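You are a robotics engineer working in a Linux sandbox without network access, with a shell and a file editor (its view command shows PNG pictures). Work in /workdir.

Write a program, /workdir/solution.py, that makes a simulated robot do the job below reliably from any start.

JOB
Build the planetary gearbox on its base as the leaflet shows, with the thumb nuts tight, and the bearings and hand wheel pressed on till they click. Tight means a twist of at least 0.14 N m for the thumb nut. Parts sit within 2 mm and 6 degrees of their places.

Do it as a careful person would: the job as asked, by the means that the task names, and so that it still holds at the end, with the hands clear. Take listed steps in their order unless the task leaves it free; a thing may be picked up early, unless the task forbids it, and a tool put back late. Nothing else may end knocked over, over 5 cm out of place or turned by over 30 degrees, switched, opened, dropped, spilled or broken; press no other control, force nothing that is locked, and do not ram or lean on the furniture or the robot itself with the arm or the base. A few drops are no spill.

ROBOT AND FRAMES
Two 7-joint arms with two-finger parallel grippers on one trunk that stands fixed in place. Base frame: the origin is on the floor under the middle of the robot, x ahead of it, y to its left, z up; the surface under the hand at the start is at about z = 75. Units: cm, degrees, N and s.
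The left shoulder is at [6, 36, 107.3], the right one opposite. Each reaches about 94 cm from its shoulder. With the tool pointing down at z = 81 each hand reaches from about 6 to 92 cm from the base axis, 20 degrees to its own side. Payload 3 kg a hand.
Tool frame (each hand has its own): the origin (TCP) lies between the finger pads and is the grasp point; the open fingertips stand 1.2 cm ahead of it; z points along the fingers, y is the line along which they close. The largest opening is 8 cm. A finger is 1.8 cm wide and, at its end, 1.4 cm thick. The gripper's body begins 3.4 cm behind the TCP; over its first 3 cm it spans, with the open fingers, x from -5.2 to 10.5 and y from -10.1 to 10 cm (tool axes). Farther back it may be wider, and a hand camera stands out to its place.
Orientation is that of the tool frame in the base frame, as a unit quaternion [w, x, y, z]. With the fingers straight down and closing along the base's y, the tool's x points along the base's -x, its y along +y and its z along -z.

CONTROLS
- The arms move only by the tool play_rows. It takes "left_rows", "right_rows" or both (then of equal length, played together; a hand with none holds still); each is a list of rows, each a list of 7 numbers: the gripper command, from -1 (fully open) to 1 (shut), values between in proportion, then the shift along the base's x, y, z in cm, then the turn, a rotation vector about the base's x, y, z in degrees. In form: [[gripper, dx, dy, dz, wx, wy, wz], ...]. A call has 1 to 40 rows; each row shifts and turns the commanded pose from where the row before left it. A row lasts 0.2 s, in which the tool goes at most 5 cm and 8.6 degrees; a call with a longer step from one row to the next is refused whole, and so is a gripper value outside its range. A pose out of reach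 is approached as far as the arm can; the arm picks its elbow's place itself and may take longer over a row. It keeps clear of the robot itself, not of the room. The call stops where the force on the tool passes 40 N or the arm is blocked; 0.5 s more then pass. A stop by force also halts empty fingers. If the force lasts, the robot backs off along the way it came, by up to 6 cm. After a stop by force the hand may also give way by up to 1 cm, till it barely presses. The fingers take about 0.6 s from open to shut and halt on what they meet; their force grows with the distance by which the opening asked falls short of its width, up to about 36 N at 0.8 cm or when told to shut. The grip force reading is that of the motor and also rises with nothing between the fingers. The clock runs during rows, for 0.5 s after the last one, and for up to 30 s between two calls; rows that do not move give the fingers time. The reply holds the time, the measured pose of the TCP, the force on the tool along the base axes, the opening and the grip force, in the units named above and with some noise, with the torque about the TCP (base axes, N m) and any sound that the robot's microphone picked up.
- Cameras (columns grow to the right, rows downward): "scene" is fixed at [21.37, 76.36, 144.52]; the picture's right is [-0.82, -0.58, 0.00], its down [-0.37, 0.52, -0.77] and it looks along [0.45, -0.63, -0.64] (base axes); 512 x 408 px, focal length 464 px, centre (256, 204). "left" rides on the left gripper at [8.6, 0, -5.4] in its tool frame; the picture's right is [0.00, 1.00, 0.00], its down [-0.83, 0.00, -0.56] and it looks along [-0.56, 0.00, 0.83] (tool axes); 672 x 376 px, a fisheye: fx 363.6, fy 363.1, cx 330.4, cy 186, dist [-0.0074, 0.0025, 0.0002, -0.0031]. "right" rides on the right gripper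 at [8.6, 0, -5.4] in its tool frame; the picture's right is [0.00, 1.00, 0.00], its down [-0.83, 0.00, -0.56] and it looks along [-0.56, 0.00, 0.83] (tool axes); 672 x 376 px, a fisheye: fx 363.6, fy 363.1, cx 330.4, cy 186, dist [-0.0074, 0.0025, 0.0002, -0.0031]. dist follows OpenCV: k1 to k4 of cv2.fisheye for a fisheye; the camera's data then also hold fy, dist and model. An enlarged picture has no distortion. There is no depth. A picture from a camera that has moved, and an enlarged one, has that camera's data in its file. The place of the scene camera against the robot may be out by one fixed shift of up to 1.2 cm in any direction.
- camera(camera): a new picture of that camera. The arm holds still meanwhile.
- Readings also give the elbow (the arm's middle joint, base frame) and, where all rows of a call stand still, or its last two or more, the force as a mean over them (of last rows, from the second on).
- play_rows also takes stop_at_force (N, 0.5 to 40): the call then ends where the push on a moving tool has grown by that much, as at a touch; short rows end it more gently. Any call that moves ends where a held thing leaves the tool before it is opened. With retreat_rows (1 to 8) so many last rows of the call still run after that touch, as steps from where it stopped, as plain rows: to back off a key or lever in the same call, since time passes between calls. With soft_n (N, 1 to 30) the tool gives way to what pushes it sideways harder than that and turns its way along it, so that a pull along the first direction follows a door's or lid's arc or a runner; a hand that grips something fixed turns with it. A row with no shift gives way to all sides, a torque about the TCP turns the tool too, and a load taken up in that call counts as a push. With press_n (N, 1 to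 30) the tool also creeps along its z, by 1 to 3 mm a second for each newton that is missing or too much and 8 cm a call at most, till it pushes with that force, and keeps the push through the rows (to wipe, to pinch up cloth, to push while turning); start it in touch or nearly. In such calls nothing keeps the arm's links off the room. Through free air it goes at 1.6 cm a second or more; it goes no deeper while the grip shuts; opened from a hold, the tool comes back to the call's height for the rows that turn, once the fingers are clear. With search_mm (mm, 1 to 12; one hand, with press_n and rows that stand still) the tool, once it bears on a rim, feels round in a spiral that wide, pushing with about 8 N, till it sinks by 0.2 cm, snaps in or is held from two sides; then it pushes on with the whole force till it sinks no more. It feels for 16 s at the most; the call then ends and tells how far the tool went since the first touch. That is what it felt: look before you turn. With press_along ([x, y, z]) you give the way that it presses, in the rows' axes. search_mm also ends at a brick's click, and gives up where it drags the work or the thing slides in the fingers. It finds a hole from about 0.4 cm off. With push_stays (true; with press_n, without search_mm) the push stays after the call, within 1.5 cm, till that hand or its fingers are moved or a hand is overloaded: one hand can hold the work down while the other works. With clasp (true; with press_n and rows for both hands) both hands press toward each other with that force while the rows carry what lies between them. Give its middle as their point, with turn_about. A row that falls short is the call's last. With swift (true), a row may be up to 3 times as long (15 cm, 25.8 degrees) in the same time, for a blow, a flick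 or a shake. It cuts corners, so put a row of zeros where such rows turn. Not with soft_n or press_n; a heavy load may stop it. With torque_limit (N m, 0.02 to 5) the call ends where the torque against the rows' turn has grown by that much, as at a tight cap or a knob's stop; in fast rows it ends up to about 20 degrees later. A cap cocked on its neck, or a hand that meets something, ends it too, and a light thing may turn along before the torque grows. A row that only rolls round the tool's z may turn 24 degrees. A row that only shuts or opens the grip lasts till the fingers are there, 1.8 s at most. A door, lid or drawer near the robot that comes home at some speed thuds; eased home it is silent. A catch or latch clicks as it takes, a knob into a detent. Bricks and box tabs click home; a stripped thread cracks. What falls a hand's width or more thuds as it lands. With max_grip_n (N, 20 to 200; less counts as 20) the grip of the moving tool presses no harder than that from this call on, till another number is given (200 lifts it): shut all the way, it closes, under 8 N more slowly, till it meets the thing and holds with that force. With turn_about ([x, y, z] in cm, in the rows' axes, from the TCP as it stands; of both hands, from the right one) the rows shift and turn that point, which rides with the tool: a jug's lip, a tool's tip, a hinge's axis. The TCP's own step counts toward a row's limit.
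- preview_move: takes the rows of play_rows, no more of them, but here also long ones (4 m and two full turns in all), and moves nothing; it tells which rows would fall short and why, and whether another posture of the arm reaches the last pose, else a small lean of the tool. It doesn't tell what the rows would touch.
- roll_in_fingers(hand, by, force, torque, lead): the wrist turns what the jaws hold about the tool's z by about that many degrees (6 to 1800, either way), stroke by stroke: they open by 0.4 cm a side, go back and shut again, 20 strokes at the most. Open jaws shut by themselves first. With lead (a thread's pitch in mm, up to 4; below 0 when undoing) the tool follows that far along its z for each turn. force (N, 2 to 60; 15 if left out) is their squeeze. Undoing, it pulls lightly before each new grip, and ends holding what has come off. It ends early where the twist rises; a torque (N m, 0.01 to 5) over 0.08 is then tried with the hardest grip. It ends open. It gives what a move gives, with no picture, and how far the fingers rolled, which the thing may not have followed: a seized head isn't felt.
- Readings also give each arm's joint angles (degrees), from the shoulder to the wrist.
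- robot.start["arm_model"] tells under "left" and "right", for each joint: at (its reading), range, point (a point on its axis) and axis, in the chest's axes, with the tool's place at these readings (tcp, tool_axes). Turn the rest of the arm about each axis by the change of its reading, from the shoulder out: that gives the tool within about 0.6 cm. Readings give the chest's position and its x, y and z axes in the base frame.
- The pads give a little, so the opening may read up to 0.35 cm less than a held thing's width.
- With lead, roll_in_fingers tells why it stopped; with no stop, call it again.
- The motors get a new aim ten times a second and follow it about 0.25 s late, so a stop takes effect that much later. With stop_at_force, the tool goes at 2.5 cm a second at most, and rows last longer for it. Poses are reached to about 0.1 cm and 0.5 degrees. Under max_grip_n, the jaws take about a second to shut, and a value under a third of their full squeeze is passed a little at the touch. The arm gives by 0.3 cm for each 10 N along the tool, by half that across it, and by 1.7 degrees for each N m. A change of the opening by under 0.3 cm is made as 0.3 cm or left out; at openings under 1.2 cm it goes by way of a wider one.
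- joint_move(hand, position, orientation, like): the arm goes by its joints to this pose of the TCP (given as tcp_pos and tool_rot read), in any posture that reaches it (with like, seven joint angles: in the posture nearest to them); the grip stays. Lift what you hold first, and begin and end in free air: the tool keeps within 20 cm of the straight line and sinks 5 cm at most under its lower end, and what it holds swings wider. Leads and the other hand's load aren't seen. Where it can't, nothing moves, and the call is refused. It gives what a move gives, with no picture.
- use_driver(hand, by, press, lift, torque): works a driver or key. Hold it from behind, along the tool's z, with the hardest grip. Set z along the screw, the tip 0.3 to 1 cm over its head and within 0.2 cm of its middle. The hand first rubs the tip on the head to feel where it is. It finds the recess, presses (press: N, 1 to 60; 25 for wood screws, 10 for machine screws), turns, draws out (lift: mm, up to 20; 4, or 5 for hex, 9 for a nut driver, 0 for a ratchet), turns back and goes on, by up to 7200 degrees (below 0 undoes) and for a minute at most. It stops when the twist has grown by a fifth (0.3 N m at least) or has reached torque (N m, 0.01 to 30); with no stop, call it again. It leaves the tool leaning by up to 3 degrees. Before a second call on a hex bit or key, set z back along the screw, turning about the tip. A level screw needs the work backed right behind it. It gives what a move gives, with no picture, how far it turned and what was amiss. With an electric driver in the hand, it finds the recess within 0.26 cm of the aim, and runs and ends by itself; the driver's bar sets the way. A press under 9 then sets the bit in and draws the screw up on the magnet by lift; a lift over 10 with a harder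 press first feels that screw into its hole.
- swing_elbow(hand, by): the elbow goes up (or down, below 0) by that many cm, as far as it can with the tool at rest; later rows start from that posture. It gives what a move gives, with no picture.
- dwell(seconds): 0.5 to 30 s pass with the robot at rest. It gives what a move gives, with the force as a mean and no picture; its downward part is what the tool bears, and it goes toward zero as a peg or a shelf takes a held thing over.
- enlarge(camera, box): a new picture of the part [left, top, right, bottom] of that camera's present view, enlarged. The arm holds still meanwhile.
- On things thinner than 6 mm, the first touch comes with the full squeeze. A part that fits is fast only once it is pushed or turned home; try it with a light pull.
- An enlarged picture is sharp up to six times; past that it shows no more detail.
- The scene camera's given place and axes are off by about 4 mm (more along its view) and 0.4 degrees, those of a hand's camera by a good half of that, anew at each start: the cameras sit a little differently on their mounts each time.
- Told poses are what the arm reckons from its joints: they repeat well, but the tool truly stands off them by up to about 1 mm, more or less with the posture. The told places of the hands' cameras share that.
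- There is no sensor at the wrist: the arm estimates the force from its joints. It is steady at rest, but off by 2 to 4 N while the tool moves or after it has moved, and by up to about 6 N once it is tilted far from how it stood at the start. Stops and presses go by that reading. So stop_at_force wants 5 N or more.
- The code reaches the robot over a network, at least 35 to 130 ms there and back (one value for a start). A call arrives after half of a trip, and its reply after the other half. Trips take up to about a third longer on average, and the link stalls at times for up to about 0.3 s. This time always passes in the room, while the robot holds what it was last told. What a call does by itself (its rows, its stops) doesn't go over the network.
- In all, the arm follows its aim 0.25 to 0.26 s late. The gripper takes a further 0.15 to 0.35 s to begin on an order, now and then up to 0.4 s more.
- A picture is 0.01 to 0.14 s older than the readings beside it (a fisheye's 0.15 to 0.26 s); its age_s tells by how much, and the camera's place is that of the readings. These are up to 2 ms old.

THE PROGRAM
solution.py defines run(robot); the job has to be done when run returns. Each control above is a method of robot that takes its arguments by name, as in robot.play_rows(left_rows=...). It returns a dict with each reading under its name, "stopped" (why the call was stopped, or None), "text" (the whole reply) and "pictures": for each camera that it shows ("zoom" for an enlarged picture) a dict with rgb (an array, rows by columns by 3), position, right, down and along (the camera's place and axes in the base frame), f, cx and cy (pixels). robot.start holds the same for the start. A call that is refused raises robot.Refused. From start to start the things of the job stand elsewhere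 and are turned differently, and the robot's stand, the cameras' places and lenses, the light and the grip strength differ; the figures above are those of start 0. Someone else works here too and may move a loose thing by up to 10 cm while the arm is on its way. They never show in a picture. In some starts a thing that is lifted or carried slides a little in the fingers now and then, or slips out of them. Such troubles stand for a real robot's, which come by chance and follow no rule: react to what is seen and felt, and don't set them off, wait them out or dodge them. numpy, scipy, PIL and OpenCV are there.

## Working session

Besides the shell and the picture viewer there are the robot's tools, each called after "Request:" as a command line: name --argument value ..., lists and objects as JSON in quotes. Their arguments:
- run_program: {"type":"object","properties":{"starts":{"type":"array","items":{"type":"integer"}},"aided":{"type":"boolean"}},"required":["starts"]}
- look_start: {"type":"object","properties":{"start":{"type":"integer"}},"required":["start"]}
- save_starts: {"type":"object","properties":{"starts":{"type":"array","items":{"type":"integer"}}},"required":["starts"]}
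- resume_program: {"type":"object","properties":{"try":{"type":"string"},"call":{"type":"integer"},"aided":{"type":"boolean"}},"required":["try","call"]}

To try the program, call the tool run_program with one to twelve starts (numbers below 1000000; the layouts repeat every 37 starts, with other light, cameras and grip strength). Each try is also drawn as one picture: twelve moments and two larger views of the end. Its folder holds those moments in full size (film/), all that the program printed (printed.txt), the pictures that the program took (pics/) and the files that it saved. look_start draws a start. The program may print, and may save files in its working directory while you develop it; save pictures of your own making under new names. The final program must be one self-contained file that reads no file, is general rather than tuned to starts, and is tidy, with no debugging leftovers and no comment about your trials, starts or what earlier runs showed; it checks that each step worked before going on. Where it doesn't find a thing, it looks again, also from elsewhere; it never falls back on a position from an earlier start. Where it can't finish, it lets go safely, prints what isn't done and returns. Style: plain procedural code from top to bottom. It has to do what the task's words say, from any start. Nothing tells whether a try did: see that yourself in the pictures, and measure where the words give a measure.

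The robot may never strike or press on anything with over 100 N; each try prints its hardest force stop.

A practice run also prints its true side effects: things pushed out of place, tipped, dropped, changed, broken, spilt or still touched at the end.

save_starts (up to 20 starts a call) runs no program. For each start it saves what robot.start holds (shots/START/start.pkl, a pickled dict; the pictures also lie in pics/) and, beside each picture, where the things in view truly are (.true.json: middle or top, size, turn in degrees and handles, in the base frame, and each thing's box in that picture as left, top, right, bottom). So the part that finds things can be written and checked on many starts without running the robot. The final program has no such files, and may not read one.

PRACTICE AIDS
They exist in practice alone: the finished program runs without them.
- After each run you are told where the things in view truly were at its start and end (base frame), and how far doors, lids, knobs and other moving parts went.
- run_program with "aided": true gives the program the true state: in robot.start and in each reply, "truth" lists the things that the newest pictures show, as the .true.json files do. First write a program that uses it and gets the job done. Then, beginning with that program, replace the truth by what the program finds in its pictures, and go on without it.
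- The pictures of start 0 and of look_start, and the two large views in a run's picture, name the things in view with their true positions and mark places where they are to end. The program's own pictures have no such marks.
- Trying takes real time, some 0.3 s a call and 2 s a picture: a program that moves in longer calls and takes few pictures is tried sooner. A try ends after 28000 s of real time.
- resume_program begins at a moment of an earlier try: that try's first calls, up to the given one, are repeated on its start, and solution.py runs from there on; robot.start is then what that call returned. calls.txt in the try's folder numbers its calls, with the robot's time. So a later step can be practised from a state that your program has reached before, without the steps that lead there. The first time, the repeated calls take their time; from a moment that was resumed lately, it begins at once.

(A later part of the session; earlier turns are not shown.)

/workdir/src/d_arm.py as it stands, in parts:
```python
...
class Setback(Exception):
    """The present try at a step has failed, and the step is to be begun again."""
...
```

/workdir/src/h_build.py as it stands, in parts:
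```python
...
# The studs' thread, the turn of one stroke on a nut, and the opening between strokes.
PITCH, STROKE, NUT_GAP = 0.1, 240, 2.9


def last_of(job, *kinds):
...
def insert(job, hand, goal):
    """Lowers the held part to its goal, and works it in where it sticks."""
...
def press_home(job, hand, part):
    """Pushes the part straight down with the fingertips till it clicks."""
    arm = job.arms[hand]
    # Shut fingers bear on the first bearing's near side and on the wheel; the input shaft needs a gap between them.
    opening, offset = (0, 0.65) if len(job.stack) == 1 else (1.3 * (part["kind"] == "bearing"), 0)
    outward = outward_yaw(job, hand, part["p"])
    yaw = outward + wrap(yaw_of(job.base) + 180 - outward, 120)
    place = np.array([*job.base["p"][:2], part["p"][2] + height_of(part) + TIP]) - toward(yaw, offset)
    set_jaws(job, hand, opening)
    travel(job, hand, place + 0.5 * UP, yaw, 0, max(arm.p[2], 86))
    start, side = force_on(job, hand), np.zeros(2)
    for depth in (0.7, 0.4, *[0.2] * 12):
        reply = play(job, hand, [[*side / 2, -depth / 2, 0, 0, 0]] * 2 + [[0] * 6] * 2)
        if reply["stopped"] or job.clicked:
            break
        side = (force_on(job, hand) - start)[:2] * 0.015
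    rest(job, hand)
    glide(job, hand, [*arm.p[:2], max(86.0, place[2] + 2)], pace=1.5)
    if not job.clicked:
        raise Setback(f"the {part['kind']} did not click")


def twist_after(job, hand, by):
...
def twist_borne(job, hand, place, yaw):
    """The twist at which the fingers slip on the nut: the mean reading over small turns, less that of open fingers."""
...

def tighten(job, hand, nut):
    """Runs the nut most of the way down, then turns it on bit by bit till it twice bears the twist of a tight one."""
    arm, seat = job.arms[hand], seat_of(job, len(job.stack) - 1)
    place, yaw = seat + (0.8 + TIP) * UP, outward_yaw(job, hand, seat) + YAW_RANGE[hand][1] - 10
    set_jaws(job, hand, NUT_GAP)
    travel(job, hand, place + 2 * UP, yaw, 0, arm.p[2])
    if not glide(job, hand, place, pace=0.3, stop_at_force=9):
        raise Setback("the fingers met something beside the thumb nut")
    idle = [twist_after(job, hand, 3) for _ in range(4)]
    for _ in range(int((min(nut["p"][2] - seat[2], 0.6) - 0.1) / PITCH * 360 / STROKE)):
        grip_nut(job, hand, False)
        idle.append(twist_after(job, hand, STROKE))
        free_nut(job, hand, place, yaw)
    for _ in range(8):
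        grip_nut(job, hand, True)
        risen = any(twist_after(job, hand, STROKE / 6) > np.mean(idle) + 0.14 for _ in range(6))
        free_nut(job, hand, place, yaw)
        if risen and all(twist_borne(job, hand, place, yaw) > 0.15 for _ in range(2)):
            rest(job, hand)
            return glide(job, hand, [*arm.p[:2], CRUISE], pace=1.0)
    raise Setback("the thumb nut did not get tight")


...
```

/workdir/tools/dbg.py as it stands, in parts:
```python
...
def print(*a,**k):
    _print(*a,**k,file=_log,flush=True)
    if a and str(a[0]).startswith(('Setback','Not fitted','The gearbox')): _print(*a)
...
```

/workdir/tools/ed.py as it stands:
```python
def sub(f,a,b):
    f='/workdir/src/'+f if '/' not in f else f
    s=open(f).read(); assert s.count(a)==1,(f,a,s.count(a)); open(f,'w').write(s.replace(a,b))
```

```bash
cd /workdir && cat > tmp/e34.py <<'EOF'
import sys; sys.path.insert(0,'tools')
from ed import sub
f='src/h_build.py'
sub(f,'''PITCH, STROKE, NUT_GAP = 0.1, 240, 2.9
''','''PITCH, STROKE, NUT_GAP = 0.1, 240, 2.9
TIGHT = 0.14
''')
sub(f,'''def tighten(job, hand, nut):
    """Runs the nut most of the way down, then turns it on bit by bit till it twice bears the twist of a tight one."""
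''','''def is_tight(job, hand, place, yaw):
    """The twist reading is noisy, so the nearer its mean is to the limit, the more often it is taken."""
    twists = []
    for count in range(1, 7):
        twists.append(twist_borne(job, hand, place, yaw))
        if np.mean(twists) < TIGHT / 2:
            return False
        if count > 1 and np.mean(twists) > TIGHT + 0.06 / count:
            print(f"The thumb nut bears {np.mean(twists):.2f} N m.")
            return True
    return False


def tighten(job, hand, nut):
    """Runs the nut most of the way down, then turns it on bit by bit till it is tight."""
''')
sub(f,'''> np.mean(idle) + 0.14 for''','''> np.mean(idle) + TIGHT for''')
sub(f,'''        if risen and all(twist_borne(job, hand, place, yaw) > 0.15 for _ in range(2)):
''','''        if risen and is_tight(job, hand, place, yaw):
''')
sub(f,'''        raise Setback(f"the {part['kind']} did not click")
''','''        raise Setback(f"the {part['kind']} did not click")
    print(f"The {part['kind']} has clicked.")
''')
EOF
python3 tmp/e34.py && cat src/a_shapes.py src/b_vision.py src/c_detect.py
```

```text
"""Builds the planetary gearbox on its base, step by step as the leaflet shows.

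The hand cameras find the parts by their paint and measure them by drawing a model of each onto the picture's
edges. Every part is measured where it lies, again in the fingers, and once more at its place. Bearings and the
hand wheel are pressed till they click, and the thumb nuts are turned till they bear the twist of a tight one.
Lengths are in cm and angles in degrees, in the robot's base frame unless it says otherwise.
"""
from types import SimpleNamespace

import cv2
import numpy as np
from scipy.spatial.transform import Rotation

# ---- The parts -----------------------------------------------------------------------------------------------

TABLE, TRAY = 75.0, 75.4
STUD_RING, PIN_RING = 3.6, 1.62
THIRDS = (0.0, 120.0, 240.0)
UP = np.array([0.0, 0.0, 1.0])
PAINTS = {"ground": (112, 112, 104), "steel": (130, 130, 127), "black": (25, 25, 24), "white": (180, 180, 168),
          "yellow": (200, 170, 40), "orange": (175, 70, 18), "red": (160, 20, 25), "blue": (35, 70, 165),
          "green": (40, 115, 45), "teal": (20, 110, 105), "purple": (75, 35, 135), "brass": (170, 120, 35),
          "rubber": (25, 25, 24)}
PAINT_NUMBER = {name: i for i, name in enumerate(PAINTS)}
CHROMA_AXES = np.array([[1, -1, 0], [1, 1, -2]]) / np.array([[2 ** 0.5], [6 ** 0.5]])
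PAINT_CHROMA = np.array([CHROMA_AXES @ c / (np.mean(c) + 20) for c in PAINTS.values()])


def turn(angle, axis="z"):
    return Rotation.from_euler(axis, angle, degrees=True).as_matrix()


def toward(angle, length=1.0):
    return length * np.array([np.cos(np.radians(angle)), np.sin(np.radians(angle)), 0.0])


def bearing_of(vector):
    return float(np.degrees(np.arctan2(vector[1], vector[0])))


def wrap(angle, period=360.0):
    return (angle + period / 2) % period - period / 2


def circle(radius, centre=(0, 0), corners=48):
    a = np.arange(corners) * 2 * np.pi / corners
    return np.stack([centre[0] + radius * np.cos(a), centre[1] + radius * np.sin(a)], 1)


def rectangle(x, y, centre=(0, 0)):
    return np.array([[x, -y], [x, y], [-x, y], [-x, -y]]) / 2 + centre


def rosette(half, count):
    """An outline of `count` like sectors; `half` gives the upper half of the one on the x axis."""
    half = np.array(half, float)
    sector = np.vstack([half[::-1] * [1, -1], half])
    return np.vstack([sector @ turn(360 * i / count)[:2, :2].T for i in range(count)])


def prism(outline, foot, top, paint, holes=(), chamfer=0.0, marks="tfcl", relief=0.0):
    """An upright solid. marks: which edges to trust (top, foot, crease, limb)."""
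    loops = [outline] + [hole[::-1] for hole in holes]
    points, normals = [], []
    for loop in loops:
        side = np.roll(loop, -1, 0) - loop
        length = np.linalg.norm(side, axis=1)
        ends = np.cumsum(length)
        count = max(20, int(ends[-1] / (0.05 + ends[-1] / 400)))
        along = (np.arange(count) + 0.5) * ends[-1] / count
        k = np.searchsorted(ends, along)
        unit = side[k] / length[k, None]
        points.append(loop[k] + unit * (along - ends[k] + length[k])[:, None])
        normals.append(unit[:, ::-1] * [1, -1])
    return dict(loops=loops, points=points, normals=normals, foot=foot, top=top, paint=PAINT_NUMBER[paint],
                chamfer=chamfer, marks=marks, relief=relief)


def lugged(radius=2.98, lug=0.7):
    """The outline of the housing: a disc with a lug for each stud."""
    cap = [(STUD_RING + lug * np.cos(a), lug * np.sin(a)) for a in np.radians(np.arange(7.5, 90, 15))]
    arc = [(radius * np.cos(a), radius * np.sin(a)) for a in np.linspace(np.arcsin(lug / radius), np.radians(57.5), 10)]
    return rosette(cap + arc, 3)


def posts(ring, radius, foot, top, paint, chamfer=0.0, marks="tl"):
    return [prism(circle(radius, toward(a, ring), 24), foot, top, paint, (), chamfer, marks) for a in THIRDS]


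GEAR = rosette([(0.95, 0.058), (0.869, 0.098), (0.788, 0.131), (0.707, 0.138), (0.607, 0.13), (0.592, 0.18)], 9)
RING_TEETH = rosette([(2.625, 0.07), (2.495, 0.118), (2.36, 0.17), (2.3, 0.19)], 27)
LUG_HOLES = [circle(0.325, toward(a, STUD_RING), 24) for a in THIRDS]
SHAPES = {
    "base": [prism(rectangle(10.95, 11.95), 0, 0.8, "steel", (), 0.04, "tc"),
             prism(lugged(), 0.8, 1.38, "black", marks="tfl"),
             prism(circle(2.4), 1.38, 1.9, "black", [circle(1.52)], 0.03, "tcl"),
             *posts(STUD_RING, 0.69, 0.8, 3.3, "black", marks="tfl"), *posts(STUD_RING, 0.293, 3.3, 8.87, "steel", 0.1)],
    "bearing": [prism(circle(1.5), 0, 0.9, "steel", [circle(1.257)], 0.03, "tfc", 0.03),
                prism(circle(0.782), 0, 0.9, "steel", [circle(0.495)], 0.03, "tc"),
                prism(circle(1.257), 0, 0.85, "rubber", [circle(0.782)], marks="")],
    "output carrier": [prism(circle(0.48), 0, 0.9, "white", marks=""),
                       prism(circle(2.25, corners=64), 0.9, 1.89, "white", (), 0.06),
                       *posts(PIN_RING, 0.25, 1.89, 2.98, "steel", 0.08)],
    "upper carrier": [prism(circle(2.25, corners=64), 0, 1.02, "green", [rectangle(0.94, 0.94)], 0.1, relief=0.04),
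                      *posts(PIN_RING, 0.25, 1.02, 2.08, "steel", 0.08)],
    "planet": [prism(GEAR, 0, 1.21, "yellow", [circle(0.262, corners=24)], 0.11, relief=0.04)],
    "sun gear": [prism(GEAR, 0, 1.27, "orange", (), 0.1, relief=0.04),
                 prism(rectangle(0.89, 0.89), 1.27, 2.28, "orange", (), 0.11)],
    "input gear": [prism(GEAR, 0, 1.2, "red", (), 0.1, relief=0.04),
                   prism(circle(0.48), 1.2, 4.1, "red", (), 0.1, "tl")],
    "ring gear": [prism(lugged(), 0, 1.2, "blue", [RING_TEETH] + LUG_HOLES, 0.1, relief=0.04)],
    "spacer ring": [prism(lugged(), 0, 1.12, "white", [circle(2.626, corners=64)] + LUG_HOLES, 0.07, relief=0.04)],
    "cover": [prism(lugged(), 0, 1.02, "teal", [circle(1.51)] + LUG_HOLES, 0.1, relief=0.04),
              prism(circle(1.51), 0, 0.46, "teal", [circle(0.64)], marks="t")],
    "thumb nut": [prism(circle(1.067), 0, 1.4, "black", [circle(0.473)], 0.03, "tfl"),
                  prism(circle(0.473), 0, 1.4, "brass", [circle(0.33)], marks="tc")],
    "hand wheel": [prism(circle(1.48), 0, 1.77, "purple", (), 0.03)],
    "tray": [prism(rectangle(20.4, 33.5), 0, 1.0, "steel", [rectangle(19.6, 32.7)], marks="t")],
    "stand": [prism(circle(0.7), 0, 0.9, "steel")],
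    "finger": [prism(rectangle(1.9, 1.5, (0, 0.71)), -0.03, 1.9, "black", marks=""),
               prism(rectangle(2.1, 2.2, (0, 1.35)), 1.9, 3.0, "black", marks=""),
               prism(rectangle(2.3, 2.2, (0, 2.1)), 3.0, 4.6, "white", marks="")],
}
# The turn after which a part is the same again; round parts have none.
SYMMETRY = {"base": 360, "output carrier": 120, "upper carrier": 360, "planet": 40, "sun gear": 360, "input gear": 40,
            "ring gear": 120, "spacer ring": 120, "cover": 120, "tray": 180}
# For the gears: the turns from which a fit is tried again.
TOOTH_TURNS = {"planet": (10, -10, 20), "input gear": (10, -10, 20), "sun gear": (90, 180, 270, 10, -10, 20)}
# The turn after which a part looks much the same, though it is not.
LOOKALIKE = {"base": 120, "upper carrier": 120, "sun gear": 40}
# Per part: how many there are, and the patch it makes: paint, inner and outer radius, height.
KIT = {"base": (1, "black", 0, 3.0, 1.6), "bearing": (2, "rubber", 0.75, 1.3, 0.85),
       "output carrier": (1, "white", 0, 2.25, 1.5), "upper carrier": (1, "green", 0, 2.25, 0.6),
       "planet": (6, "yellow", 0, 0.9, 0.8), "sun gear": (1, "orange", 0, 0.9, 1.0), "input gear": (1, "red", 0, 0.9, 0.9),
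       "ring gear": (2, "blue", 2.2, 3.1, 0.7), "spacer ring": (1, "white", 2.5, 3.1, 0.7), "cover": (1, "teal", 0, 3.0, 0.6),
       "thumb nut": (3, "black", 0, 1.1, 0.8), "hand wheel": (1, "purple", 0, 1.5, 1.0)}
# Per part: the width gripped, the hand's yaws against the part's, the farthest offset along the pads,
# and the heights of the fingertips over the part's underside, the best first.
GRIPS = {"bearing": (3.0, (0,), 0.45, (0.1, 0.38)),
         "output carrier": (4.5, range(0, 120, 5), 0.45, (0.75, 1.1)),
         "upper carrier": (4.5, range(0, 360, 10), 0.45, (0.08, 0.4)),
         "planet": (1.86, (10, 30), 0.3, (0.3, 0.55)),
         "sun gear": (0.89, (0, 90, 180, 270), 0.3, (1.45,)),
         "input gear": (0.96, (0, 10, 20, 30), 0.0, (2.4,)),
         "ring gear": (5.96, (0, 60), 0.6, (0.12, 0.3)),
         "spacer ring": (5.96, (0, 60), 0.6, (0.08,)),
         "cover": (5.96, (0, 60), 0.6, (0.08,)),
         "thumb nut": (2.12, (0,), 0.3, (0.5,)),
         "hand wheel": (2.96, (0,), 0.3, (0.8,))}
# The leaflet's steps. Per step: the part; the height of its underside on the base where it first meets what guides it,
# where it is let go, and where it is home; and the twist (degrees) that helps it in.
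STEPS = [("bearing", 1.9, 1.58, 1.37, 0), ("output carrier", 2.3, 1.46, 1.43, 3),
         *[("planet", 4.45, 3.36, 3.33, 3)] * 3, ("ring gear", 8.9, 3.36, 3.35, 0.5), ("sun gear", 4.57, 3.36, 3.34, 6),
         ("upper carrier", 5.65, 4.62, 4.6, 6), ("spacer ring", 8.9, 4.56, 4.55, 0.5),
         *[("planet", 6.72, 5.64, 5.61, 3)] * 3, ("ring gear", 8.9, 5.66, 5.67, 0.5), ("input gear", 6.85, 5.64, 5.6, 6),
         ("cover", 9.75, 6.86, 6.86, 0.5), ("bearing", 9.75, 7.85, 7.36, 0),
         *[("thumb nut", 8.9, 8.48, 7.87, 0)] * 3, ("hand wheel", 9.75, 8.7, 8.5, 0)]


def thing(kind, place, yaw=0.0):
    """A part's pose: p is the middle of its underside, R its axes."""
    return dict(kind=kind, p=np.array(place, float), R=turn(yaw))


def yaw_of(part):
    return bearing_of(part["R"][:, 0])


def slope_along(part, yaw):
    """How steeply the part's underside rises in that direction, in degrees."""
    return float(-np.degrees(np.arcsin(part["R"][:, 2] @ toward(yaw))))


def askew(part):
    return part["R"][2, 2] < np.cos(np.radians(3))


def score_of(part):
    return part["score"]


def surface_points(kind):
    """Points spread over the top and sides of a part, in its own frame."""
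    points = []
    grid = np.mgrid[-6:6.1:0.6, -6:6.1:0.6].reshape(2, -1).T
    for solid in SHAPES[kind]:
        rim = np.vstack([loop[::2] for loop in solid["points"]])
        inside = [point for point in grid
                  if sum(cv2.pointPolygonTest(loop.astype(np.float32), point, False) > 0 for loop in solid["loops"]) == 1]
        points.append(np.pad(np.vstack([rim, *inside]), ((0, 0), (0, 1)), constant_values=solid["top"]))
        for level in np.arange(solid["top"] - 0.7, solid["foot"] + 0.7, -0.7):
            points.append(np.pad(rim, ((0, 0), (0, 1)), constant_values=level))
    return np.vstack(points)


SURFACES = {kind: surface_points(kind) for kind in SHAPES}


def surface_of(part):
    return SURFACES[part["kind"]] @ part["R"].T + part["p"]


def height_of(part):
    return max(solid["top"] for solid in SHAPES[part["kind"]])


def middle_of(part):
    return part["p"] + part["R"][:, 2] * height_of(part) / 2


def radius_of(part):
    return float(np.linalg.norm(surface_of(part) - middle_of(part), axis=1).max())


# ---- Measuring a part in a picture ---------------------------------------------------------------------------

def project(view, points):
    q = (points - view["eye"]) @ view["axes"].T
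    return q[..., :2] / np.maximum(q[..., 2:], 0.5) * view["f"] + view["centre"]


def gradients(view, blur):
    """Gradients of brightness and two colour channels, each relative to the local brightness."""
    if blur not in view["gradients"]:
        rgb = view["rgb"].astype(np.float32)
        level = cv2.GaussianBlur(rgb.mean(2), (0, 0), 4 + blur) + 20
        channels = cv2.GaussianBlur(rgb @ np.vstack([[1 / 3] * 3, CHROMA_AXES]).T.astype(np.float32), (0, 0), blur)
        gain = 2.5 * (blur + 0.7) / 8 / level[..., None]
        view["gradients"][blur] = [cv2.Sobel(channels, cv2.CV_32F, 1 - i, i) * gain for i in (0, 1)]
    return view["gradients"][blur]


def render(view, parts):
    """Per pixel: the height of the nearest surface, its paint, and the number of its part (0: none)."""
    slices = []
    for number, part in enumerate(parts, 1):
        for solid in SHAPES[part["kind"]]:
            flat = np.vstack(solid["loops"]) @ part["R"][:, :2].T + part["p"]
            cuts = np.cumsum([len(loop) for loop in solid["loops"]])[:-1]
            heights = np.linspace(solid["foot"], solid["top"], int((solid["top"] - solid["foot"]) / 0.07) + 2)
            pixels = project(view, flat + heights[:, None, None] * part["R"][:, 2])
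            pixels = np.clip(pixels * 8, -1e5, 1e5).round().astype(np.int32)
            for z, loops in zip(heights, pixels):
                slices.append((part["p"][2] + z, solid["paint"], number, np.split(loops, cuts)))
    slices.sort(key=lambda s: s[0])
    index = np.zeros(view["rgb"].shape[:2], np.int32)
    for i, s in enumerate(slices, 1):
        cv2.fillPoly(index, s[3], i, shift=3)
    return index, np.array([(0, 0, 0)] + [s[:3] for s in slices])


def outline_points(view, part):
    """Points on the part's edges as this view would see them, with each edge's way, outward way and mark."""
    eye = (view["eye"] - part["p"]) @ part["R"]
    found = []
    for solid in SHAPES[part["kind"]]:
        c = solid["chamfer"]
        for loop, (p, n) in enumerate(zip(solid["points"], solid["normals"])):
            facing = ((eye[:2] - p) * n).sum(1)
            flat = (-facing > eye[2] - solid["top"]) * 1.0
            p, n = np.pad(p, ((0, 0), (0, 1))), np.pad(n, ((0, 0), (0, 1)))
            way = np.cross(UP, n)
            edges = {"t": (facing < 0, p - c * n * flat[:, None] + np.outer(solid["top"] - c + c * flat, UP), n + UP / 2),
                     "c": (facing > 0, p + (solid["top"] - c) * UP, n),
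                     "f": (facing > 0, p + (solid["foot"] + solid["relief"]) * UP, n - UP / 2)}
            for mark, (chosen, points, outward) in edges.items():
                if mark in solid["marks"]:
                    tag = np.full((chosen.sum(), 1), "tfcl".index(mark))
                    found.append(np.hstack([points[chosen], way[chosen], outward[chosen], tag]))
            if "l" in solid["marks"] and loop == 0:
                heights = np.arange(solid["foot"] + 0.12, solid["top"] - c - 0.03, 0.1)
                for i in np.flatnonzero(facing * np.roll(facing, -1) < 0):
                    j = (i + 1) % len(p)
                    side = np.cross(UP, eye - p[i])
                    side *= np.sign(side @ (n[i] + n[j])) / np.linalg.norm(side)
                    at = p[i] if (p[i] - p[j]) @ side > 0 else p[j]
                    found.append(np.hstack([at + np.outer(heights, UP), np.tile([*UP, *side, 3], (len(heights), 1))]))
    points, way, outward, tag = np.hsplit(np.vstack(found), [3, 6, 9])
    return points @ part["R"].T + part["p"], way @ part["R"].T, outward @ part["R"].T, tag[:, 0].astype(int)


def backdrop(view, others):
    """A rendering of all that may hide a part or lie behind it."""
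    return render(view, [*others, *view["fingers"]])
< truncated lines 285-322 >
...es, reach):
    """For each edge point: how far along its normal the picture's edge lies (pixels), and a weight."""
    span = max(3.0, reach * edges["scale"])
    trials = np.linspace(-span, span, 2 * int(min(span, 20)) + 3)
    strength = edge_strength(view, edges, edges["pixel"][:, None] + trials[:, None] * edges["normal"][:, None],
                             1.2 if span < 25 else 2.5)
    peak = (strength[:, 1:-1] >= strength[:, :-2]) & (strength[:, 1:-1] > strength[:, 2:])
    k = 1 + np.argmax(peak * strength[:, 1:-1] * (1 - 0.6 * (trials[1:-1] / span) ** 2), 1)
    a, b, c = [strength[np.arange(len(k)), k + i] for i in (-1, 0, 1)]
    offset = trials[k] + np.clip((a - c) / (2 * (a - 2 * b + c) - 1e-9), -0.5, 0.5) * (trials[1] - trials[0])
    return offset, edges["weight"] * peak.any(1) * np.clip((b - 0.04) / 0.25, 0, 1)


def robust_solve(rows, offsets, weights, width, spread, drift):
    """Least squares that ignores offsets far beyond `width`; the unknowns stay about `spread` from -drift."""
    x = np.zeros(rows.shape[1])
    stiffness = 1 / np.array(spread, float) ** 2
    for factor in (4, 2, 1.4, 1, 1, 1):
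        w = weights / (1 + ((offsets - rows @ x) / (factor * width)) ** 2) ** 2 / width ** 2 / 8
        x = np.linalg.solve(rows.T @ (rows * w[:, None]) + np.diag(stiffness), rows.T @ (w * offsets) - stiffness * drift)
    return x


def pose_rows(edges, part):
    """How far each edge point moves in the picture as the part shifts and turns."""
    return np.hstack([edges["slope"], np.cross(edges["points"] - part["p"], edges["slope"]) * np.pi / 180])


def moved(part, step):
    return part | dict(p=part["p"] + step[:3], R=Rotation.from_rotvec(step[3:], degrees=True).as_matrix() @ part["R"])


def fit(view, part, others=(), slide=1.0, rise=0.01, tilt=0.01, reach=0.15):
    """Draws the part's model onto the picture's edges. Its score is the share of edges that were found."""
    drift, behind = np.zeros(6), backdrop(view, others)
    spread = [slide, slide, rise, tilt, tilt, 20 if part["kind"] in SYMMETRY else 0.01]
    for span in (reach, reach * 0.7, 0.08, 0.06, 0.05):
        edges = visible_edges(view, part, behind)
        if len(edges["pixel"]) < 15:
            return part | dict(score=0.0)
        offsets, weights = measure_edges(view, edges, span)
        pixel = 1 / edges["scale"]
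        rows, offsets = pose_rows(edges, part) * pixel, offsets * pixel
        step = robust_solve(rows, offsets, weights, max(span / 3, 0.8 * pixel), spread, drift)
        part, drift = moved(part, step), drift + step
    near = np.abs(offsets - rows @ step) < max(0.03, 1.2 * pixel)
    return part | dict(score=float((np.minimum(2 * weights, edges["weight"]) * near).sum() / edges["weight"].sum()))


def best_fit(view, part, others, shifts, **freedom):
    """Teeth offer false fits, so a fit that does not convince is tried again from the given shifts and other turns."""
    best = part | dict(score=0.0)
    for angle in (0, *TOOTH_TURNS.get(part["kind"], ())):
        for shift in shifts:
            if best["score"] < 0.8:
                trial = fit(view, moved(part, np.array([*shift, 0, 0, angle])), others, **freedom)
                best = trial if trial["score"] > best["score"] + 0.04 else best
    return best


def convincing(seen):
    return seen["score"] > (0.7 if seen["kind"] in TOOTH_TURNS else 0.55)


def search(view, part, others=(), span=0.6, turns=(0,), step=0.08):
    """The part's best place on a level grid round its present one, at the best of the given turns."""
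    line = np.arange(-round(span / step), round(span / step) + 1) * step
    shifts = np.array([(x, y, 0) for x in line for y in line])
    best, behind = part | dict(score=0.0), backdrop(view, others)
    for angle in turns:
        trial = part | dict(R=part["R"] @ turn(angle))
        edges = visible_edges(view, trial, behind)
        if len(edges["pixel"]) < 15:
            continue
        blur = float(np.clip(round(0.5 * step * edges["scale"]), 1, 6))
        chosen = np.linspace(0, len(edges["pixel"]) - 1, 220).astype(int)
        edges = {name: value[chosen] for name, value in edges.items() if name != "scale"}
        strength = edge_strength(view, edges, project(view, edges["points"][:, None] + shifts), blur)
        scores = edges["weight"] @ np.tanh(np.maximum(strength, 0) / 0.3) / edges["weight"].sum()
        if scores.max() > best["score"]:
            best = trial | dict(p=part["p"] + shifts[scores.argmax()], score=float(scores.max()))
    return best


def likeliest_turn(view, part, others):
    """Teeth, pins and studs look alike at several turns; the square that goes with them tells which one it is."""
    if part["kind"] not in LOOKALIKE:
        return part
    trials = [part | dict(R=part["R"] @ turn(angle)) for angle in range(0, 360, LOOKALIKE[part["kind"]])]
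    best = max(trials, key=lambda trial: search(view, trial, others, 0, step=0.03)["score"])
    return fit(view, best, others, reach=0.1)


def all_turns(part, step):
    return np.arange(0, LOOKALIKE.get(part["kind"], SYMMETRY.get(part["kind"], 1)), step)


def match(view, part, others, span):
    """Looks for the part within `span` of where it is thought to be, at any turn."""
    found = search(view, part, others, span, all_turns(part, 5), max(0.08, span / 8))
    return likeliest_turn(view, fit(view, found, others), others)


def match_askew(view, part, others, span):
    """The part as it shows if it leans on something or lies on top of it."""
    middle, trials = middle_of(part), []
    ray = (view["eye"] - middle) / (view["eye"][2] - middle[2])
    for tilt, heading in [(0, 0)] + [(12, a) for a in range(0, 360, 90)] + [(26, a) for a in range(0, 360, 45)]:
        axes = Rotation.from_rotvec(toward(heading, tilt), degrees=True).as_matrix()
        lift = radius_of(part) * np.sin(np.radians(tilt)) if tilt else 1.0
        trial = part | dict(p=middle + ray * lift - axes[:, 2] * height_of(part) / 2, R=axes)
        found = search(view, trial, others, span, all_turns(part, 8), 0.15)
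        trials.append(fit(view, found, others, rise=0.5, tilt=8, reach=0.3))
    return fit(view, match(view, max(trials, key=score_of), others, 0.1), others, rise=0.3, tilt=4)


# ---- Finding things in wide pictures -------------------------------------------------------------------------

CELL = 0.25
GRID = np.dstack(np.meshgrid(np.arange(44, 108, CELL), np.arange(-72, 76, CELL), indexing="ij"))
# Per paint: its hue, how far the hue may be off, and the least saturation.
HUES = {"yellow": (47, 14, 0.58), "orange": (17, 8, 0.65), "red": (0, 9, 0.65), "blue": (225, 20, 0.45),
        "green": (123, 25, 0.42), "teal": (175, 20, 0.5), "purple": (266, 20, 0.45), "brass": (35, 15, 0.45)}


def disc(radius):
    reach = int(np.ceil(radius))
    return (np.hypot(*np.mgrid[-reach:reach + 1, -reach:reach + 1]) <= radius).astype(np.uint8)


def grown(mask, radius):
    return cv2.distanceTransform((~mask).astype(np.uint8), cv2.DIST_L2, 5) <= radius


def table_scale(view):
    """Pixels to a cm on the table, in the middle of the picture."""
    return view["f"] * -view["axes"][2, 2] / (view["eye"][2] - TABLE)


def layers(view):
    """Where the picture shows each paint, edges, and bare table or tray; "open" is where no finger is in the way."""
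    if "layers" not in view:
        smooth = cv2.GaussianBlur(view["rgb"], (0, 0), 1)
        hue, saturation, value = cv2.cvtColor(smooth.astype(np.float32) / 255, cv2.COLOR_RGB2HSV).transpose(2, 0, 1)
        usual = cv2.medianBlur(smooth.max(2), 151) / 255
        level = np.log(cv2.GaussianBlur(value, (0, 0), 1) + 0.06)
        steepness = np.hypot(cv2.Sobel(level, -1, 1, 0), cv2.Sobel(level, -1, 0, 1)) / 8 * table_scale(view)
        found = {paint: (np.abs(wrap(hue - middle)) < off) & (saturation > least) & (value > 0.25 * usual)
                 for paint, (middle, off, least) in HUES.items()}
        found["black"] = (value < 0.45 * usual) & (value * saturation < 0.15 * usual)
        found["rubber"] = (value < 0.75 * cv2.morphologyEx(value, cv2.MORPH_CLOSE, disc(0.4 * table_scale(view)))) & (
            value < 0.8 * usual) & (value * saturation < 0.2 * usual)
        found["white"] = (value > 1.13 * usual) & (saturation < 0.2)
        found["clutter"] = (value < 0.45 * usual) | (saturation > 0.55)
        found["bare"] = (steepness < 0.6) & ~found["clutter"]
        warmth = (smooth @ [1.0, 1.0, -2.0]) / (smooth.sum(2) + 10.0) * ~found["clutter"]
        nearby = [cv2.GaussianBlur(layer.astype(np.float32), (0, 0), 25) for layer in (warmth, ~found["clutter"])]
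        found["warmth"] = np.clip((warmth - nearby[0] / (nearby[1] + 0.01)) / 0.03, -1, 1) * ~found["clutter"]
        found["open"] = ~grown(backdrop(view, view["carried"])[0] > 0, 22)
        view["layers"] = {name: layer * found["open"] for name, layer in found.items()}
    return view["layers"]


def on_grid(view, picture, height):
    """The picture as it falls on the grid's cells at the given height."""
    pixels = project(view, np.dstack([GRID, np.full(GRID.shape[:2], height)])).astype(np.float32)
    return cv2.remap(picture.astype(np.float32), pixels, None, cv2.INTER_LINEAR)


def mosaic(views, pictures, height):
    """One picture for each view, put together on the grid, each cell from the nearest camera that sees it."""
    distances = [np.linalg.norm(GRID - view["eye"][:2], axis=2) + 1e3 * (on_grid(view, layers(view)["open"], height) < 0.99)
                 for view in views]
    return np.choose(np.argmin(distances, 0), [on_grid(view, picture, height) for view, picture in zip(views, pictures)])


def peaks(response, least, apart):
    """The grid cells at which the response has its peaks, the highest first."""
    cells = np.argwhere((response > least) & (response >= cv2.dilate(response, disc(3))))
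    chosen = []
    for cell in cells[np.argsort(-response[tuple(cells.T)])]:
        if all(np.linalg.norm(cell - other) * CELL > apart for other in chosen):
            chosen.append(cell)
    return [tuple(cell) for cell in chosen]


def find_front_edge(views):
    """The x at which the table begins."""
    bare = mosaic(views, [layers(view)["bare"] for view in views], TABLE)
    seen = mosaic(views, [layers(view)["open"] for view in views], TABLE)
    return float(GRID[np.argmax(bare.sum(1) / (seen.sum(1) + 1) > 0.6), 0, 0])


def find_trays(views):
    """The trays, which are bluer than the table round them."""
    warmth = mosaic(views, [layers(view)["warmth"] for view in views], TABLE + 0.7)
    offsets = np.dstack(np.mgrid[-88:89, -88:89]) * CELL
    best, angles = np.zeros_like(warmth), np.zeros_like(warmth)
    for angle in range(-90, 90):
        outside = (np.abs(offsets @ turn(angle)[:2, :2]) - [10.5, 17.0]).max(2)
        kernel = outside * np.exp(-(outside / 0.7) ** 2)
        kernel = np.where(kernel > 0, kernel / kernel[kernel > 0].sum(), kernel / -kernel[kernel < 0].sum())
        response = cv2.filter2D(warmth, -1, kernel, borderType=cv2.BORDER_CONSTANT)
        angles[response > best] = angle
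        best = np.maximum(best, response)
    return [thing("tray", [*GRID[cell], TABLE], angles[cell]) for cell in peaks(best, 0.6, 19)[:2]]


def floor_at(trays, place):
    on_tray = any((np.abs((place[:2] - tray["p"][:2]) @ tray["R"][:2, :2]) < [10.0, 16.55]).all() for tray in trays)
    return TRAY if on_tray else TABLE


def patches(view, kind, front):
    """Places on the table where the picture has a patch of the part's paint and size."""
    count, paint, inner, outer, height = KIT[kind]
    radius = np.hypot(*np.mgrid[-24:25, -24:25]) * CELL
    body = (radius >= inner) & (radius <= outer)
    around = ((radius > 1.3 * outer + 0.5) & (radius < 1.3 * outer + 1.5)) | (radius < inner - 1)
    response = cv2.filter2D(on_grid(view, layers(view)[paint], TRAY + height), -1, body / body.sum() - around / around.sum())
    cells = peaks(response * (GRID[..., 0] > front) * (GRID[..., 0] < 96), 0.25, 1.5 * outer)
    return [GRID[cell] for cell in cells[:count + (2 if outer > 2 else 8)]]


def paint_agreement(view, part, others):
    """Near 1 where the part's paint fills its shape in the picture, and ends at its outline."""
    masks, paint = layers(view), KIT[part["kind"]][1]
    index, table = render(view, [part, *others])
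    shape = (table[:, 2] == 1)[index]
    scale = view["f"] / np.linalg.norm(part["p"] - view["eye"])
    around = grown(shape, 0.6 * scale) & ~grown(shape, 0.25 * scale)
    painted = shape & (table[:, 1] == PAINT_NUMBER[paint])[index]
    agreement = masks[paint][painted].sum() / (painted.sum() + 1) - masks[paint][around].sum() / (around.sum() + 1)
    if part["kind"] == "thumb nut":
        core = grown(shape & (table[:, 1] == PAINT_NUMBER["brass"])[index], 2)
        agreement *= min(1, 0.3 + 5 * masks["brass"][core].sum() / (core.sum() + 1))
    return float(agreement)


def sightings(views, kinds, trays, front, known):
    """All that may be a part of these kinds, apart from the known ones, each with its picture; the likeliest first."""
    found = []
    for view in views:
        for kind in kinds:
            for place in patches(view, kind, front):
                if all(np.linalg.norm(place - other["p"][:2]) > KIT[other["kind"]][3] for other in known):
                    part = match(view, thing(kind, [*place, floor_at(trays, place)]), trays, 0.5 + KIT[kind][3] / 6)
                    found.append((part | dict(score=part["score"] * paint_agreement(view, part, trays)), view))
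    return sorted(found, key=lambda pair: -pair[0]["score"])


def find_parts(views, wanted, trays, front, known):
    """Finds in wide pictures up to wanted[kind] parts of each kind that lie flat."""
    parts = []
    for part, _ in sightings(views, wanted, trays, front, known):
        apart = all(np.linalg.norm((part["p"] - other["p"])[:2]) > KIT[part["kind"]][3] + KIT[other["kind"]][3] - 0.6
                    for other in parts)
        if part["score"] > 0.22 and apart and sum(other["kind"] == part["kind"] for other in parts) < wanted[part["kind"]]:
            parts.append(part)
    return parts


def map_table(views, things, front):
    """Which cells are bare once the given things are away, and points on top of all else that lies about."""
    shapes = [render(view, things)[0] > 0 for view in views]
    explained = [grown(shape, 0.7 * table_scale(view)) for view, shape in zip(views, shapes)]
    on_table = GRID[..., 0] > front
    bare = mosaic(views, [layers(view)["bare"] | mask for view, mask in zip(views, explained)], TRAY) > 0.5
    clutter = mosaic(views, [layers(view)["clutter"] & ~mask for view, mask in zip(views, explained)], TRAY) > 0.5
    clutter = cv2.morphologyEx((clutter & on_table).astype(np.uint8), cv2.MORPH_CLOSE, disc(2))
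    depth = cv2.distanceTransform(clutter, cv2.DIST_L2, 5) * CELL
    return bare & on_table, np.dstack([GRID, TABLE + np.clip(3 * depth - 1, 0.7, 4.5)])[depth > 0]
```

```bash
cd /workdir && cat src/d_arm.py src/e_plan.py
```

```text
# ---- Moving the arms -----------------------------------------------------------------------------------------

DOWN = np.diag([-1.0, 1.0, -1.0])
TIP = 1.2
CRUISE = 87.5
SIDES = {"left": 1, "right": -1}


class Setback(Exception):
    """The present try at a step has failed, and the step is to be begun again."""


def note(job, reply):
    """Keeps the newest readings, and whether something has clicked home."""
    job.now.update(reply)
    if any(line.startswith("heard") and ("snap" in line or "click" in line) for line in reply["text"].splitlines()):
        job.clicked = True
    return reply


def holder(job):
    """The hand that holds a part, if any."""
    return next((hand for hand in SIDES if job.arms[hand].held), None)


def tool_axes(yaw, lean=0.0):
    """Fingers down; at yaw 0 the camera is on the robot's side, and a lean above 0 is toward the camera."""
    return turn(yaw) @ turn(-lean, "y") @ DOWN


def tool_pose(job, hand):
    w, x, y, z = job.now[hand + "_tool_rot"]
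    return np.array(job.now[hand + "_tcp_pos"], float), Rotation.from_quat([x, y, z, w]).as_matrix()


def force_on(job, hand):
    return np.array(job.now[hand + "_wrist_force"], float)


def held_part(job, hand):
    """Where the thing in this hand is now."""
    place, axes = tool_pose(job, hand)
    held = job.arms[hand].held
    return held | dict(p=place + axes @ held["p"], R=axes @ held["R"])


def take_hold(job, hand, part):
    """Notes the part's pose in the tool's frame."""
    place, axes = tool_pose(job, hand)
    job.arms[hand].held = part | dict(p=(part["p"] - place) @ axes, R=axes.T @ part["R"])


def resume_aim(job, hand):
    """Takes the commanded pose to be the measured one, as it is after a stop."""
    arm = job.arms[hand]
    arm.p, arm.R = tool_pose(job, hand)
    arm.yaw += wrap(bearing_of(arm.R[:, 1]) - 90 - arm.yaw)
    arm.lean = float(np.degrees(np.arcsin(arm.R[:, 2] @ toward(arm.yaw))))


def rest(job, hand):
    """Lets the arm settle, and checks that what it holds is still between the fingers."""
    note(job, job.robot.dwell(seconds=0.5))
    resume_aim(job, hand)
    held = job.arms[hand].held
    if held and job.now[hand + "_gripper_width"] < GRIPS[held["kind"]][0] - 0.55:
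        job.arms[hand].held, job.dropped = None, True
        raise Setback(f"the {held['kind']} slipped out of the fingers")


def play(job, hand, steps, **options):
    rows = [[job.arms[hand].jaws, *map(float, step)] for step in steps]
    return note(job, job.robot.play_rows(**{hand + "_rows": rows}, **options))


def glide(job, hand, place, yaw=None, lean=None, pace=4.0, **options):
    """A straight move, `pace` cm a row. Tells whether it got to its end."""
    arm = job.arms[hand]
    start = np.array([*arm.p, arm.yaw, arm.lean])
    end = np.array([*place, arm.yaw if yaw is None else yaw, arm.lean if lean is None else lean])
    count = int(np.ceil(max(np.linalg.norm((end - start)[:3]) / pace, np.linalg.norm((end - start)[3:]) / 7.5, 1)))
    share = np.ones(count) if count < 3 or pace < 1 else np.array([0.3, 0.7, *np.ones(count - 1), 0.7, 0.3])
    points = start + np.outer(np.cumsum(share) / share.sum(), end - start)
    for i in range(0, len(points), 40):
        steps = []
        for point in points[i:i + 40]:
            axes = tool_axes(*point[3:])
            steps.append([*(point[:3] - arm.p), *Rotation.from_matrix(axes @ arm.R.T).as_rotvec(degrees=True)])
            arm.p, arm.R, arm.yaw, arm.lean = point[:3], axes, point[3], point[4]
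        reply = play(job, hand, steps, **options)
        if reply["stopped"] or "out of reach" in reply["text"]:
            arm.yaw = min(points[i:i + 40, 3], key=lambda y: abs(wrap(bearing_of(tool_pose(job, hand)[1][:, 1]) - 90 - y)))
            rest(job, hand)
            return False
    return True


def set_jaws(job, hand, opening):
    job.arms[hand].jaws = float(np.clip(1 - opening / 4, -1, 1))
    play(job, hand, np.zeros((3, 6)))
    return job.now[hand + "_gripper_width"]


def spin(job, hand, by):
    """Turns the upright tool about its own axis, anticlockwise from above."""
    arm, count = job.arms[hand], int(abs(by) // 22) + 1
    if play(job, hand, [[0, 0, 0, 0, 0, by / count]] * count)["stopped"]:
        arm.yaw += by / 2
        set_jaws(job, hand, job.now[hand + "_gripper_width"] + 0.8 * (not arm.held))
        rest(job, hand)
        raise Setback(f"the {hand} hand met something as it turned")
    arm.yaw += by
    arm.R = turn(by) @ arm.R


def spare_reach(job, hand, tip, axes):
    """How much farther from the shoulder the wrist could be."""
    flange = tip - (20.7 + TIP) * axes[:, 2] - job.arms[hand].shoulder
    axial = flange @ axes[:, 2]
    return 71.9 - float(np.hypot(axial, np.sqrt(flange @ flange - axial ** 2) - 8.8))


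def outward_yaw(job, hand, place):
    """The yaw that turns the camera to the arm's shoulder."""
    return bearing_of(place - job.arms[hand].shoulder)


def distance_from(job, hand, place):
    return np.linalg.norm(place[..., :2] - job.arms[hand].shoulder[:2], axis=-1)


def hands_for(job, place, farthest):
    """The hands that have the place within that distance of their shoulder, the nearer first."""
    distances = {hand: distance_from(job, hand, place) for hand in SIDES}
    return sorted((hand for hand in SIDES if distances[hand] < farthest), key=distances.get)


def within_reach(job, hand, place, yaw, lean):
    """The place, drawn toward the shoulder as far as the arm needs."""
    axes = tool_axes(yaw, lean)
    return place - toward(outward_yaw(job, hand, place), max(0.6 - spare_reach(job, hand, place + TIP * axes[:, 2], axes), 0))


def travel(job, hand, place, yaw, lean=0.0, height=CRUISE):
    """Goes up to `height`, across, and down to the place, or as near to it as the arm reaches."""
    arm, place = job.arms[hand], within_reach(job, hand, np.array(place, float), yaw, lean)
    if arm.p[2] < height - 0.5:
        glide(job, hand, within_reach(job, hand, np.array([*arm.p[:2], height]), arm.yaw, arm.lean), pace=2.5)
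    above = within_reach(job, hand, np.array([*place[:2], max(height, place[2])]), yaw, lean)
    way = np.linspace([*arm.p, arm.yaw, arm.lean], [*above, yaw, lean], 12)
    # A leaning hand reaches less far at other yaws, so it may have to turn upright and nearer to the shoulder.
    short = max(np.linalg.norm(within_reach(job, hand, point[:3], *point[3:]) - point[:3]) for point in way[1:-1])
    if short > 0.3:
        for point in way[[0, -1]]:
            inward = toward(outward_yaw(job, hand, point[:3]), max(distance_from(job, hand, point) - 77, 0))
            glide(job, hand, point[:3] - inward, point[3], 0)
    arrived = glide(job, hand, above, yaw, lean) and (place[2] > height - 0.1 or glide(job, hand, place, pace=2.0))
    rest(job, hand)
    if not arrived:
        raise Setback(f"the {hand} hand did not get to {place.round()}")


def park(job, hand):
    if not job.arms[hand].parked:
        travel(job, hand, [58, 45 * SIDES[hand], 104], 0)
        job.arms[hand].parked = True


def call_on(job, hand):
    """Gets the other hand out of this one's way."""
    park(job, "left" if hand == "right" else "right")
    job.arms[hand].parked = False


def remounted(view, mount):
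    """The view with its camera's pose corrected for how the camera sits on its mount."""
    eye, axes = view["told"]
    error = Rotation.from_rotvec(mount[3:] @ axes, degrees=True).as_matrix()
    return view | dict(eye=eye + mount[:3] @ axes, axes=axes @ error.T)


def take_picture(job, hand, box):
    picture = job.robot.enlarge(camera=hand, box=[int(v) for v in box])["pictures"]["zoom"]
    left, _, right = np.linalg.svd(np.array([picture["right"], picture["down"], picture["along"]], float))
    place, axes = tool_pose(job, hand)
    width = job.now[hand + "_gripper_width"]
    fingers = [dict(kind="finger", p=place + axes @ [0, side * width / 2, TIP], R=axes @ np.diag([-side, side, -1.0]))
               for side in (1, -1)]
    view = dict(rgb=picture["rgb"], told=(np.array(picture["position"], float), left @ right), f=picture["f"],
                centre=np.array([picture["cx"], picture["cy"]]) - 0.5, gradients={}, fingers=fingers, hand=hand,
                carried=[held_part(job, hand)] if job.arms[hand].held else [])
    return remounted(view, job.arms[hand].mount)


def look(job, hand, centre, radius):
    """An enlarged picture of what lies within `radius` of `centre`."""
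    arm = job.arms[hand]
    place, axes = tool_pose(job, hand)
    ray = arm.lens_axes @ ((centre - place) @ axes - arm.lens_place)
    off_axis = np.hypot(ray[0], ray[1]) + 1e-9
    middle = arm.lens_centre + arm.lens_f * np.arctan2(off_axis, ray[2]) * ray[:2] / off_axis
    half = np.clip(arm.lens_f * np.arctan(radius / np.linalg.norm(ray)), 54, arm.lens_size[1] / 2)
    middle = np.clip(middle, half, arm.lens_size - half)
    return take_picture(job, hand, (*(middle - half), *(middle + half)))


def new_job(robot):
    """All that is known: `stack` has the parts on the base, `loose` those that lie about; `stale` asks for a new survey."""
    job = SimpleNamespace(robot=robot, now=dict(robot.start), arms={}, clicked=False, dropped=False, stale=True,
                          base=None, base_lost=False, base_near=False, stack=[], loose=[], trays=[], stands=[],
                          front=None, bare=None, clutter=None)
    for hand in SIDES:
        picture = robot.start["pictures"][hand]
        place, axes = tool_pose(job, hand)
        job.arms[hand] = SimpleNamespace(
            yaw=0.0, jaws=-1.0, held=None, grip=None, tries_left=0, parked=False, calibrated=False, mount=np.zeros(6),
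            lens_place=(picture["position"] - place) @ axes,
            lens_axes=np.array([picture["right"], picture["down"], picture["along"]]) @ axes, lens_f=picture["f"],
            lens_centre=np.array([picture["cx"], picture["cy"]]), lens_size=np.array(picture["rgb"].shape[1::-1]),
            shoulder=np.array(robot.start["chest position"]) + robot.start["arm_model"][hand]["point"][0])
        resume_aim(job, hand)
    return job


# ---- Planning a grip -----------------------------------------------------------------------------------------

# Boxes in the tool frame: from x, to x, from y, to y, and how far above the fingertips each begins.
FINGER_BOXES = np.array([[-0.9, 0.9, 0.0, 1.45, 0.0], [-0.9, 0.9, 0.3, 2.05, 1.7], [-0.9, 0.9, 0.8, 2.6, 2.5],
                         [-1.1, 1.1, 1.0, 2.65, 3.3]])
BODY_BOXES = np.array([[-1.97, 1.97, -10.1, 10.1, 4.6], [-5.2, 0, -2.5, 2.5, 5.7], [7.0, 10.5, -3.0, 3.0, 4.6],
                       [0, 10.5, -3.0, 3.0, 7.6]])
YAW_RANGE = {"left": (-195, 105), "right": (-105, 195)}
SMALL_LEANS = (0, 4, -4, 7, -8, 10, -12)
LARGE_LEANS = (0, 6, -6, 12, -12, -18, -24, -30, -36, -42)


def neighbours(job, part):
    near = [other for other in (job.base, *job.stack, *job.loose, *job.stands)
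            if other and other is not part and np.linalg.norm(other["p"] - part["p"]) < 18]
    return near + job.trays


def obstacles(job, place, part):
    """Points on all but the part that a hand might touch whose fingertips are at the place."""
    things = [other for other in neighbours(job, dict(p=place)) if other is not part]
    points = np.vstack([job.clutter, *map(surface_of, things)])
    distance = np.linalg.norm((points - place)[:, :2], axis=1)
    return points[(distance < 13) & (points[:, 2] > place[2] + np.where(distance < 7.5, -0.8, 1.2))]


def clearance(points, tip, axes, shut, opened):
    """The least gap between the points and a hand that comes straight down to `tip` and moves its fingers there."""
    if not len(points):
        return 9.0
    x, y, z = ((points - tip) @ axes).T
    y = np.abs(y)
    boxes = np.vstack([FINGER_BOXES + [0, 0, shut / 2, opened / 2, 0], BODY_BOXES]).T[:, :, None]
    passed = x + np.maximum(-z - boxes[4], 0) * axes[2, 0] / axes[2, 2]
    # A light touch under the fingertips does no harm, so a small gap there is as good as a larger one elsewhere.
    under = (boxes[4] + z) * np.where(boxes[4], 1, 4)
    gaps = [boxes[0] - np.maximum(x, passed), np.minimum(x, passed) - boxes[1], boxes[2] - y, y - boxes[3], under]
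    return float(np.max(gaps, 0).min())


def like_yaws(pose):
    """The yaws at which a part would be as good as in this pose."""
    return yaw_of(pose) + np.array(pose.get("turns", np.arange(0, 360, SYMMETRY.get(pose["kind"], 10))))


def lean_on(part, grip, yaw):
    """The hand's lean for this grip: it follows a part that lies askew."""
    return grip.lean + slope_along(part, yaw)


def fingertips(part, grip, yaw):
    """Where the middle between the fingertips is in this grip."""
    sag = GRIPS[part["kind"]][0] / 2 * abs(part["R"][:, 2] @ toward(yaw + 90))
    return part["p"] + tool_axes(yaw, slope_along(part, yaw)) @ [grip.offset, 0, -grip.height] - sag * UP


def best_approach(job, hand, pose, grip, points, gap, liked=None, spare=0.8):
    """Of the yaws that give this grip on a part in this pose: the best one's merit, its clearance, and the yaw."""
    width = GRIPS[pose["kind"]][0]
    outward = outward_yaw(job, hand, pose["p"])
    low, high = np.add(YAW_RANGE[hand], outward)
    liked = outward if liked is None else liked
    best = (-np.inf, -np.inf, None)
    yaws = low + (like_yaws(pose) + grip.turn - low) % 360
    for yaw in sorted(yaws[yaws < high], key=lambda y: abs(y - liked)):
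        lean, cross_slope = lean_on(pose, grip, yaw), abs(slope_along(pose, yaw + 90))
        cost = 0.15 * ((yaw - liked) / 90) ** 2 + 0.05 * cross_slope
        if 0.45 - cost <= best[0] or not -44 < lean < 14 or cross_slope > 15:
            continue
        tip, axes = fingertips(pose, grip, yaw), tool_axes(yaw, lean)
        if spare_reach(job, hand, tip, axes) > spare:
            room = clearance(points, tip, axes, width, width + gap)
            if pose["kind"] in ("planet", "ring gear", "spacer ring", "cover"):
                own = surface_of(pose | dict(R=pose["R"] @ turn(yaw - grip.turn - yaw_of(pose))))
                jutting = own[np.abs((own - tip) @ axes[:, 1]) > width / 2 + 0.05]
                room = min(room, 0.1 + clearance(jutting, tip, axes, width, width + gap))
            best = max(best, (min(room, 0.45) - cost - 3 * max(0.15 - room, 0), room, yaw))
    return best


def plan_grip(job, hand, part, goal, leans, least_room=0.03):
    """A grip that has room both where the part lies and where it goes, or None. A part askew has to be laid flat first."""
    if askew(part) and not goal.get("free"):
        return None
    width, turns, farthest, heights = GRIPS[part["kind"]]
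    offsets = np.arange(-farthest, farthest + 0.01, 0.15)
    if goal.get("centred"):
        offsets, leans = (0,), (0,)
    grips = [SimpleNamespace(turn=angle, offset=offset - 0.01 * lean, height=height + 0.014 * abs(lean), lean=lean,
                             cost=0.25 * offset ** 2 + 0.015 * abs(lean) + 0.3 * width * (height - heights[0]))
             for angle in turns for offset in offsets for height in heights for lean in leans]
    here, there = [obstacles(job, end["p"] + heights[0] * UP, part) for end in (part, goal)]
    best, best_merit = None, -np.inf
    for grip in sorted(grips, key=lambda g: g.cost):
        if 0.9 - grip.cost <= best_merit + 0.03:
            break
        take_merit, take_room, grip.take_yaw = best_approach(job, hand, part, grip, here, 0.9)
        if take_room > least_room and take_merit + 0.45 - grip.cost > best_merit:
            liked = grip.take_yaw if abs(grip.lean) > 12 else None
            put_merit, put_room, grip.put_yaw = best_approach(job, hand, goal, grip, there, 0.45, liked)
            if put_room > 0.03 and put_merit + take_merit - grip.cost > best_merit:
                best, best_merit = grip, put_merit + take_merit - grip.cost
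    return best


def free_spots(job, part, hands):
    """Poses for the part on bare table or tray, the easiest for these hands first."""
    free = (job.bare & (GRID[..., 0] > job.front + 1)).astype(np.uint8)
    for other in (job.base, *job.loose, *job.stands, *job.trays):
        if other is not part:
            outline = (SHAPES[other["kind"]][other["kind"] == "output carrier"]["loops"][0] @ other["R"][:2, :2].T
                       + other["p"][:2] - GRID[0, 0]) / CELL
            cv2.drawContours(free, [outline[:, ::-1].round().astype(np.int32)], 0, 0, 4 if other["kind"] == "tray" else -1)
    room = cv2.distanceTransform(free, cv2.DIST_L2, 5) * CELL - np.linalg.norm(SURFACES[part["kind"]][:, :2], axis=1).max()
    merit = 50 + np.minimum(room, 3.5) - 0.02 * np.linalg.norm(GRID - part["p"][:2], axis=2)
    merit -= 0.5 * np.maximum(11 - np.linalg.norm(GRID - job.base["p"][:2], axis=2), 0)
    for hand, far in zip(hands, (77, 77 + 5 * (hands[0] != hands[1]))):
        merit -= 0.6 * np.maximum(distance_from(job, hand, GRID) - far, 0)
    merit *= room > 0.3
    spots = []
    while len(spots) < 10 and merit.max() > 0:
        place = GRID[np.unravel_index(merit.argmax(), merit.shape)]
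        spots.append(thing(part["kind"], [*place, floor_at(job.trays, place)]) | dict(turns=np.arange(0, 360, 10), free=True))
        merit *= np.linalg.norm(GRID - place, axis=2) > 2.5
    return spots
```

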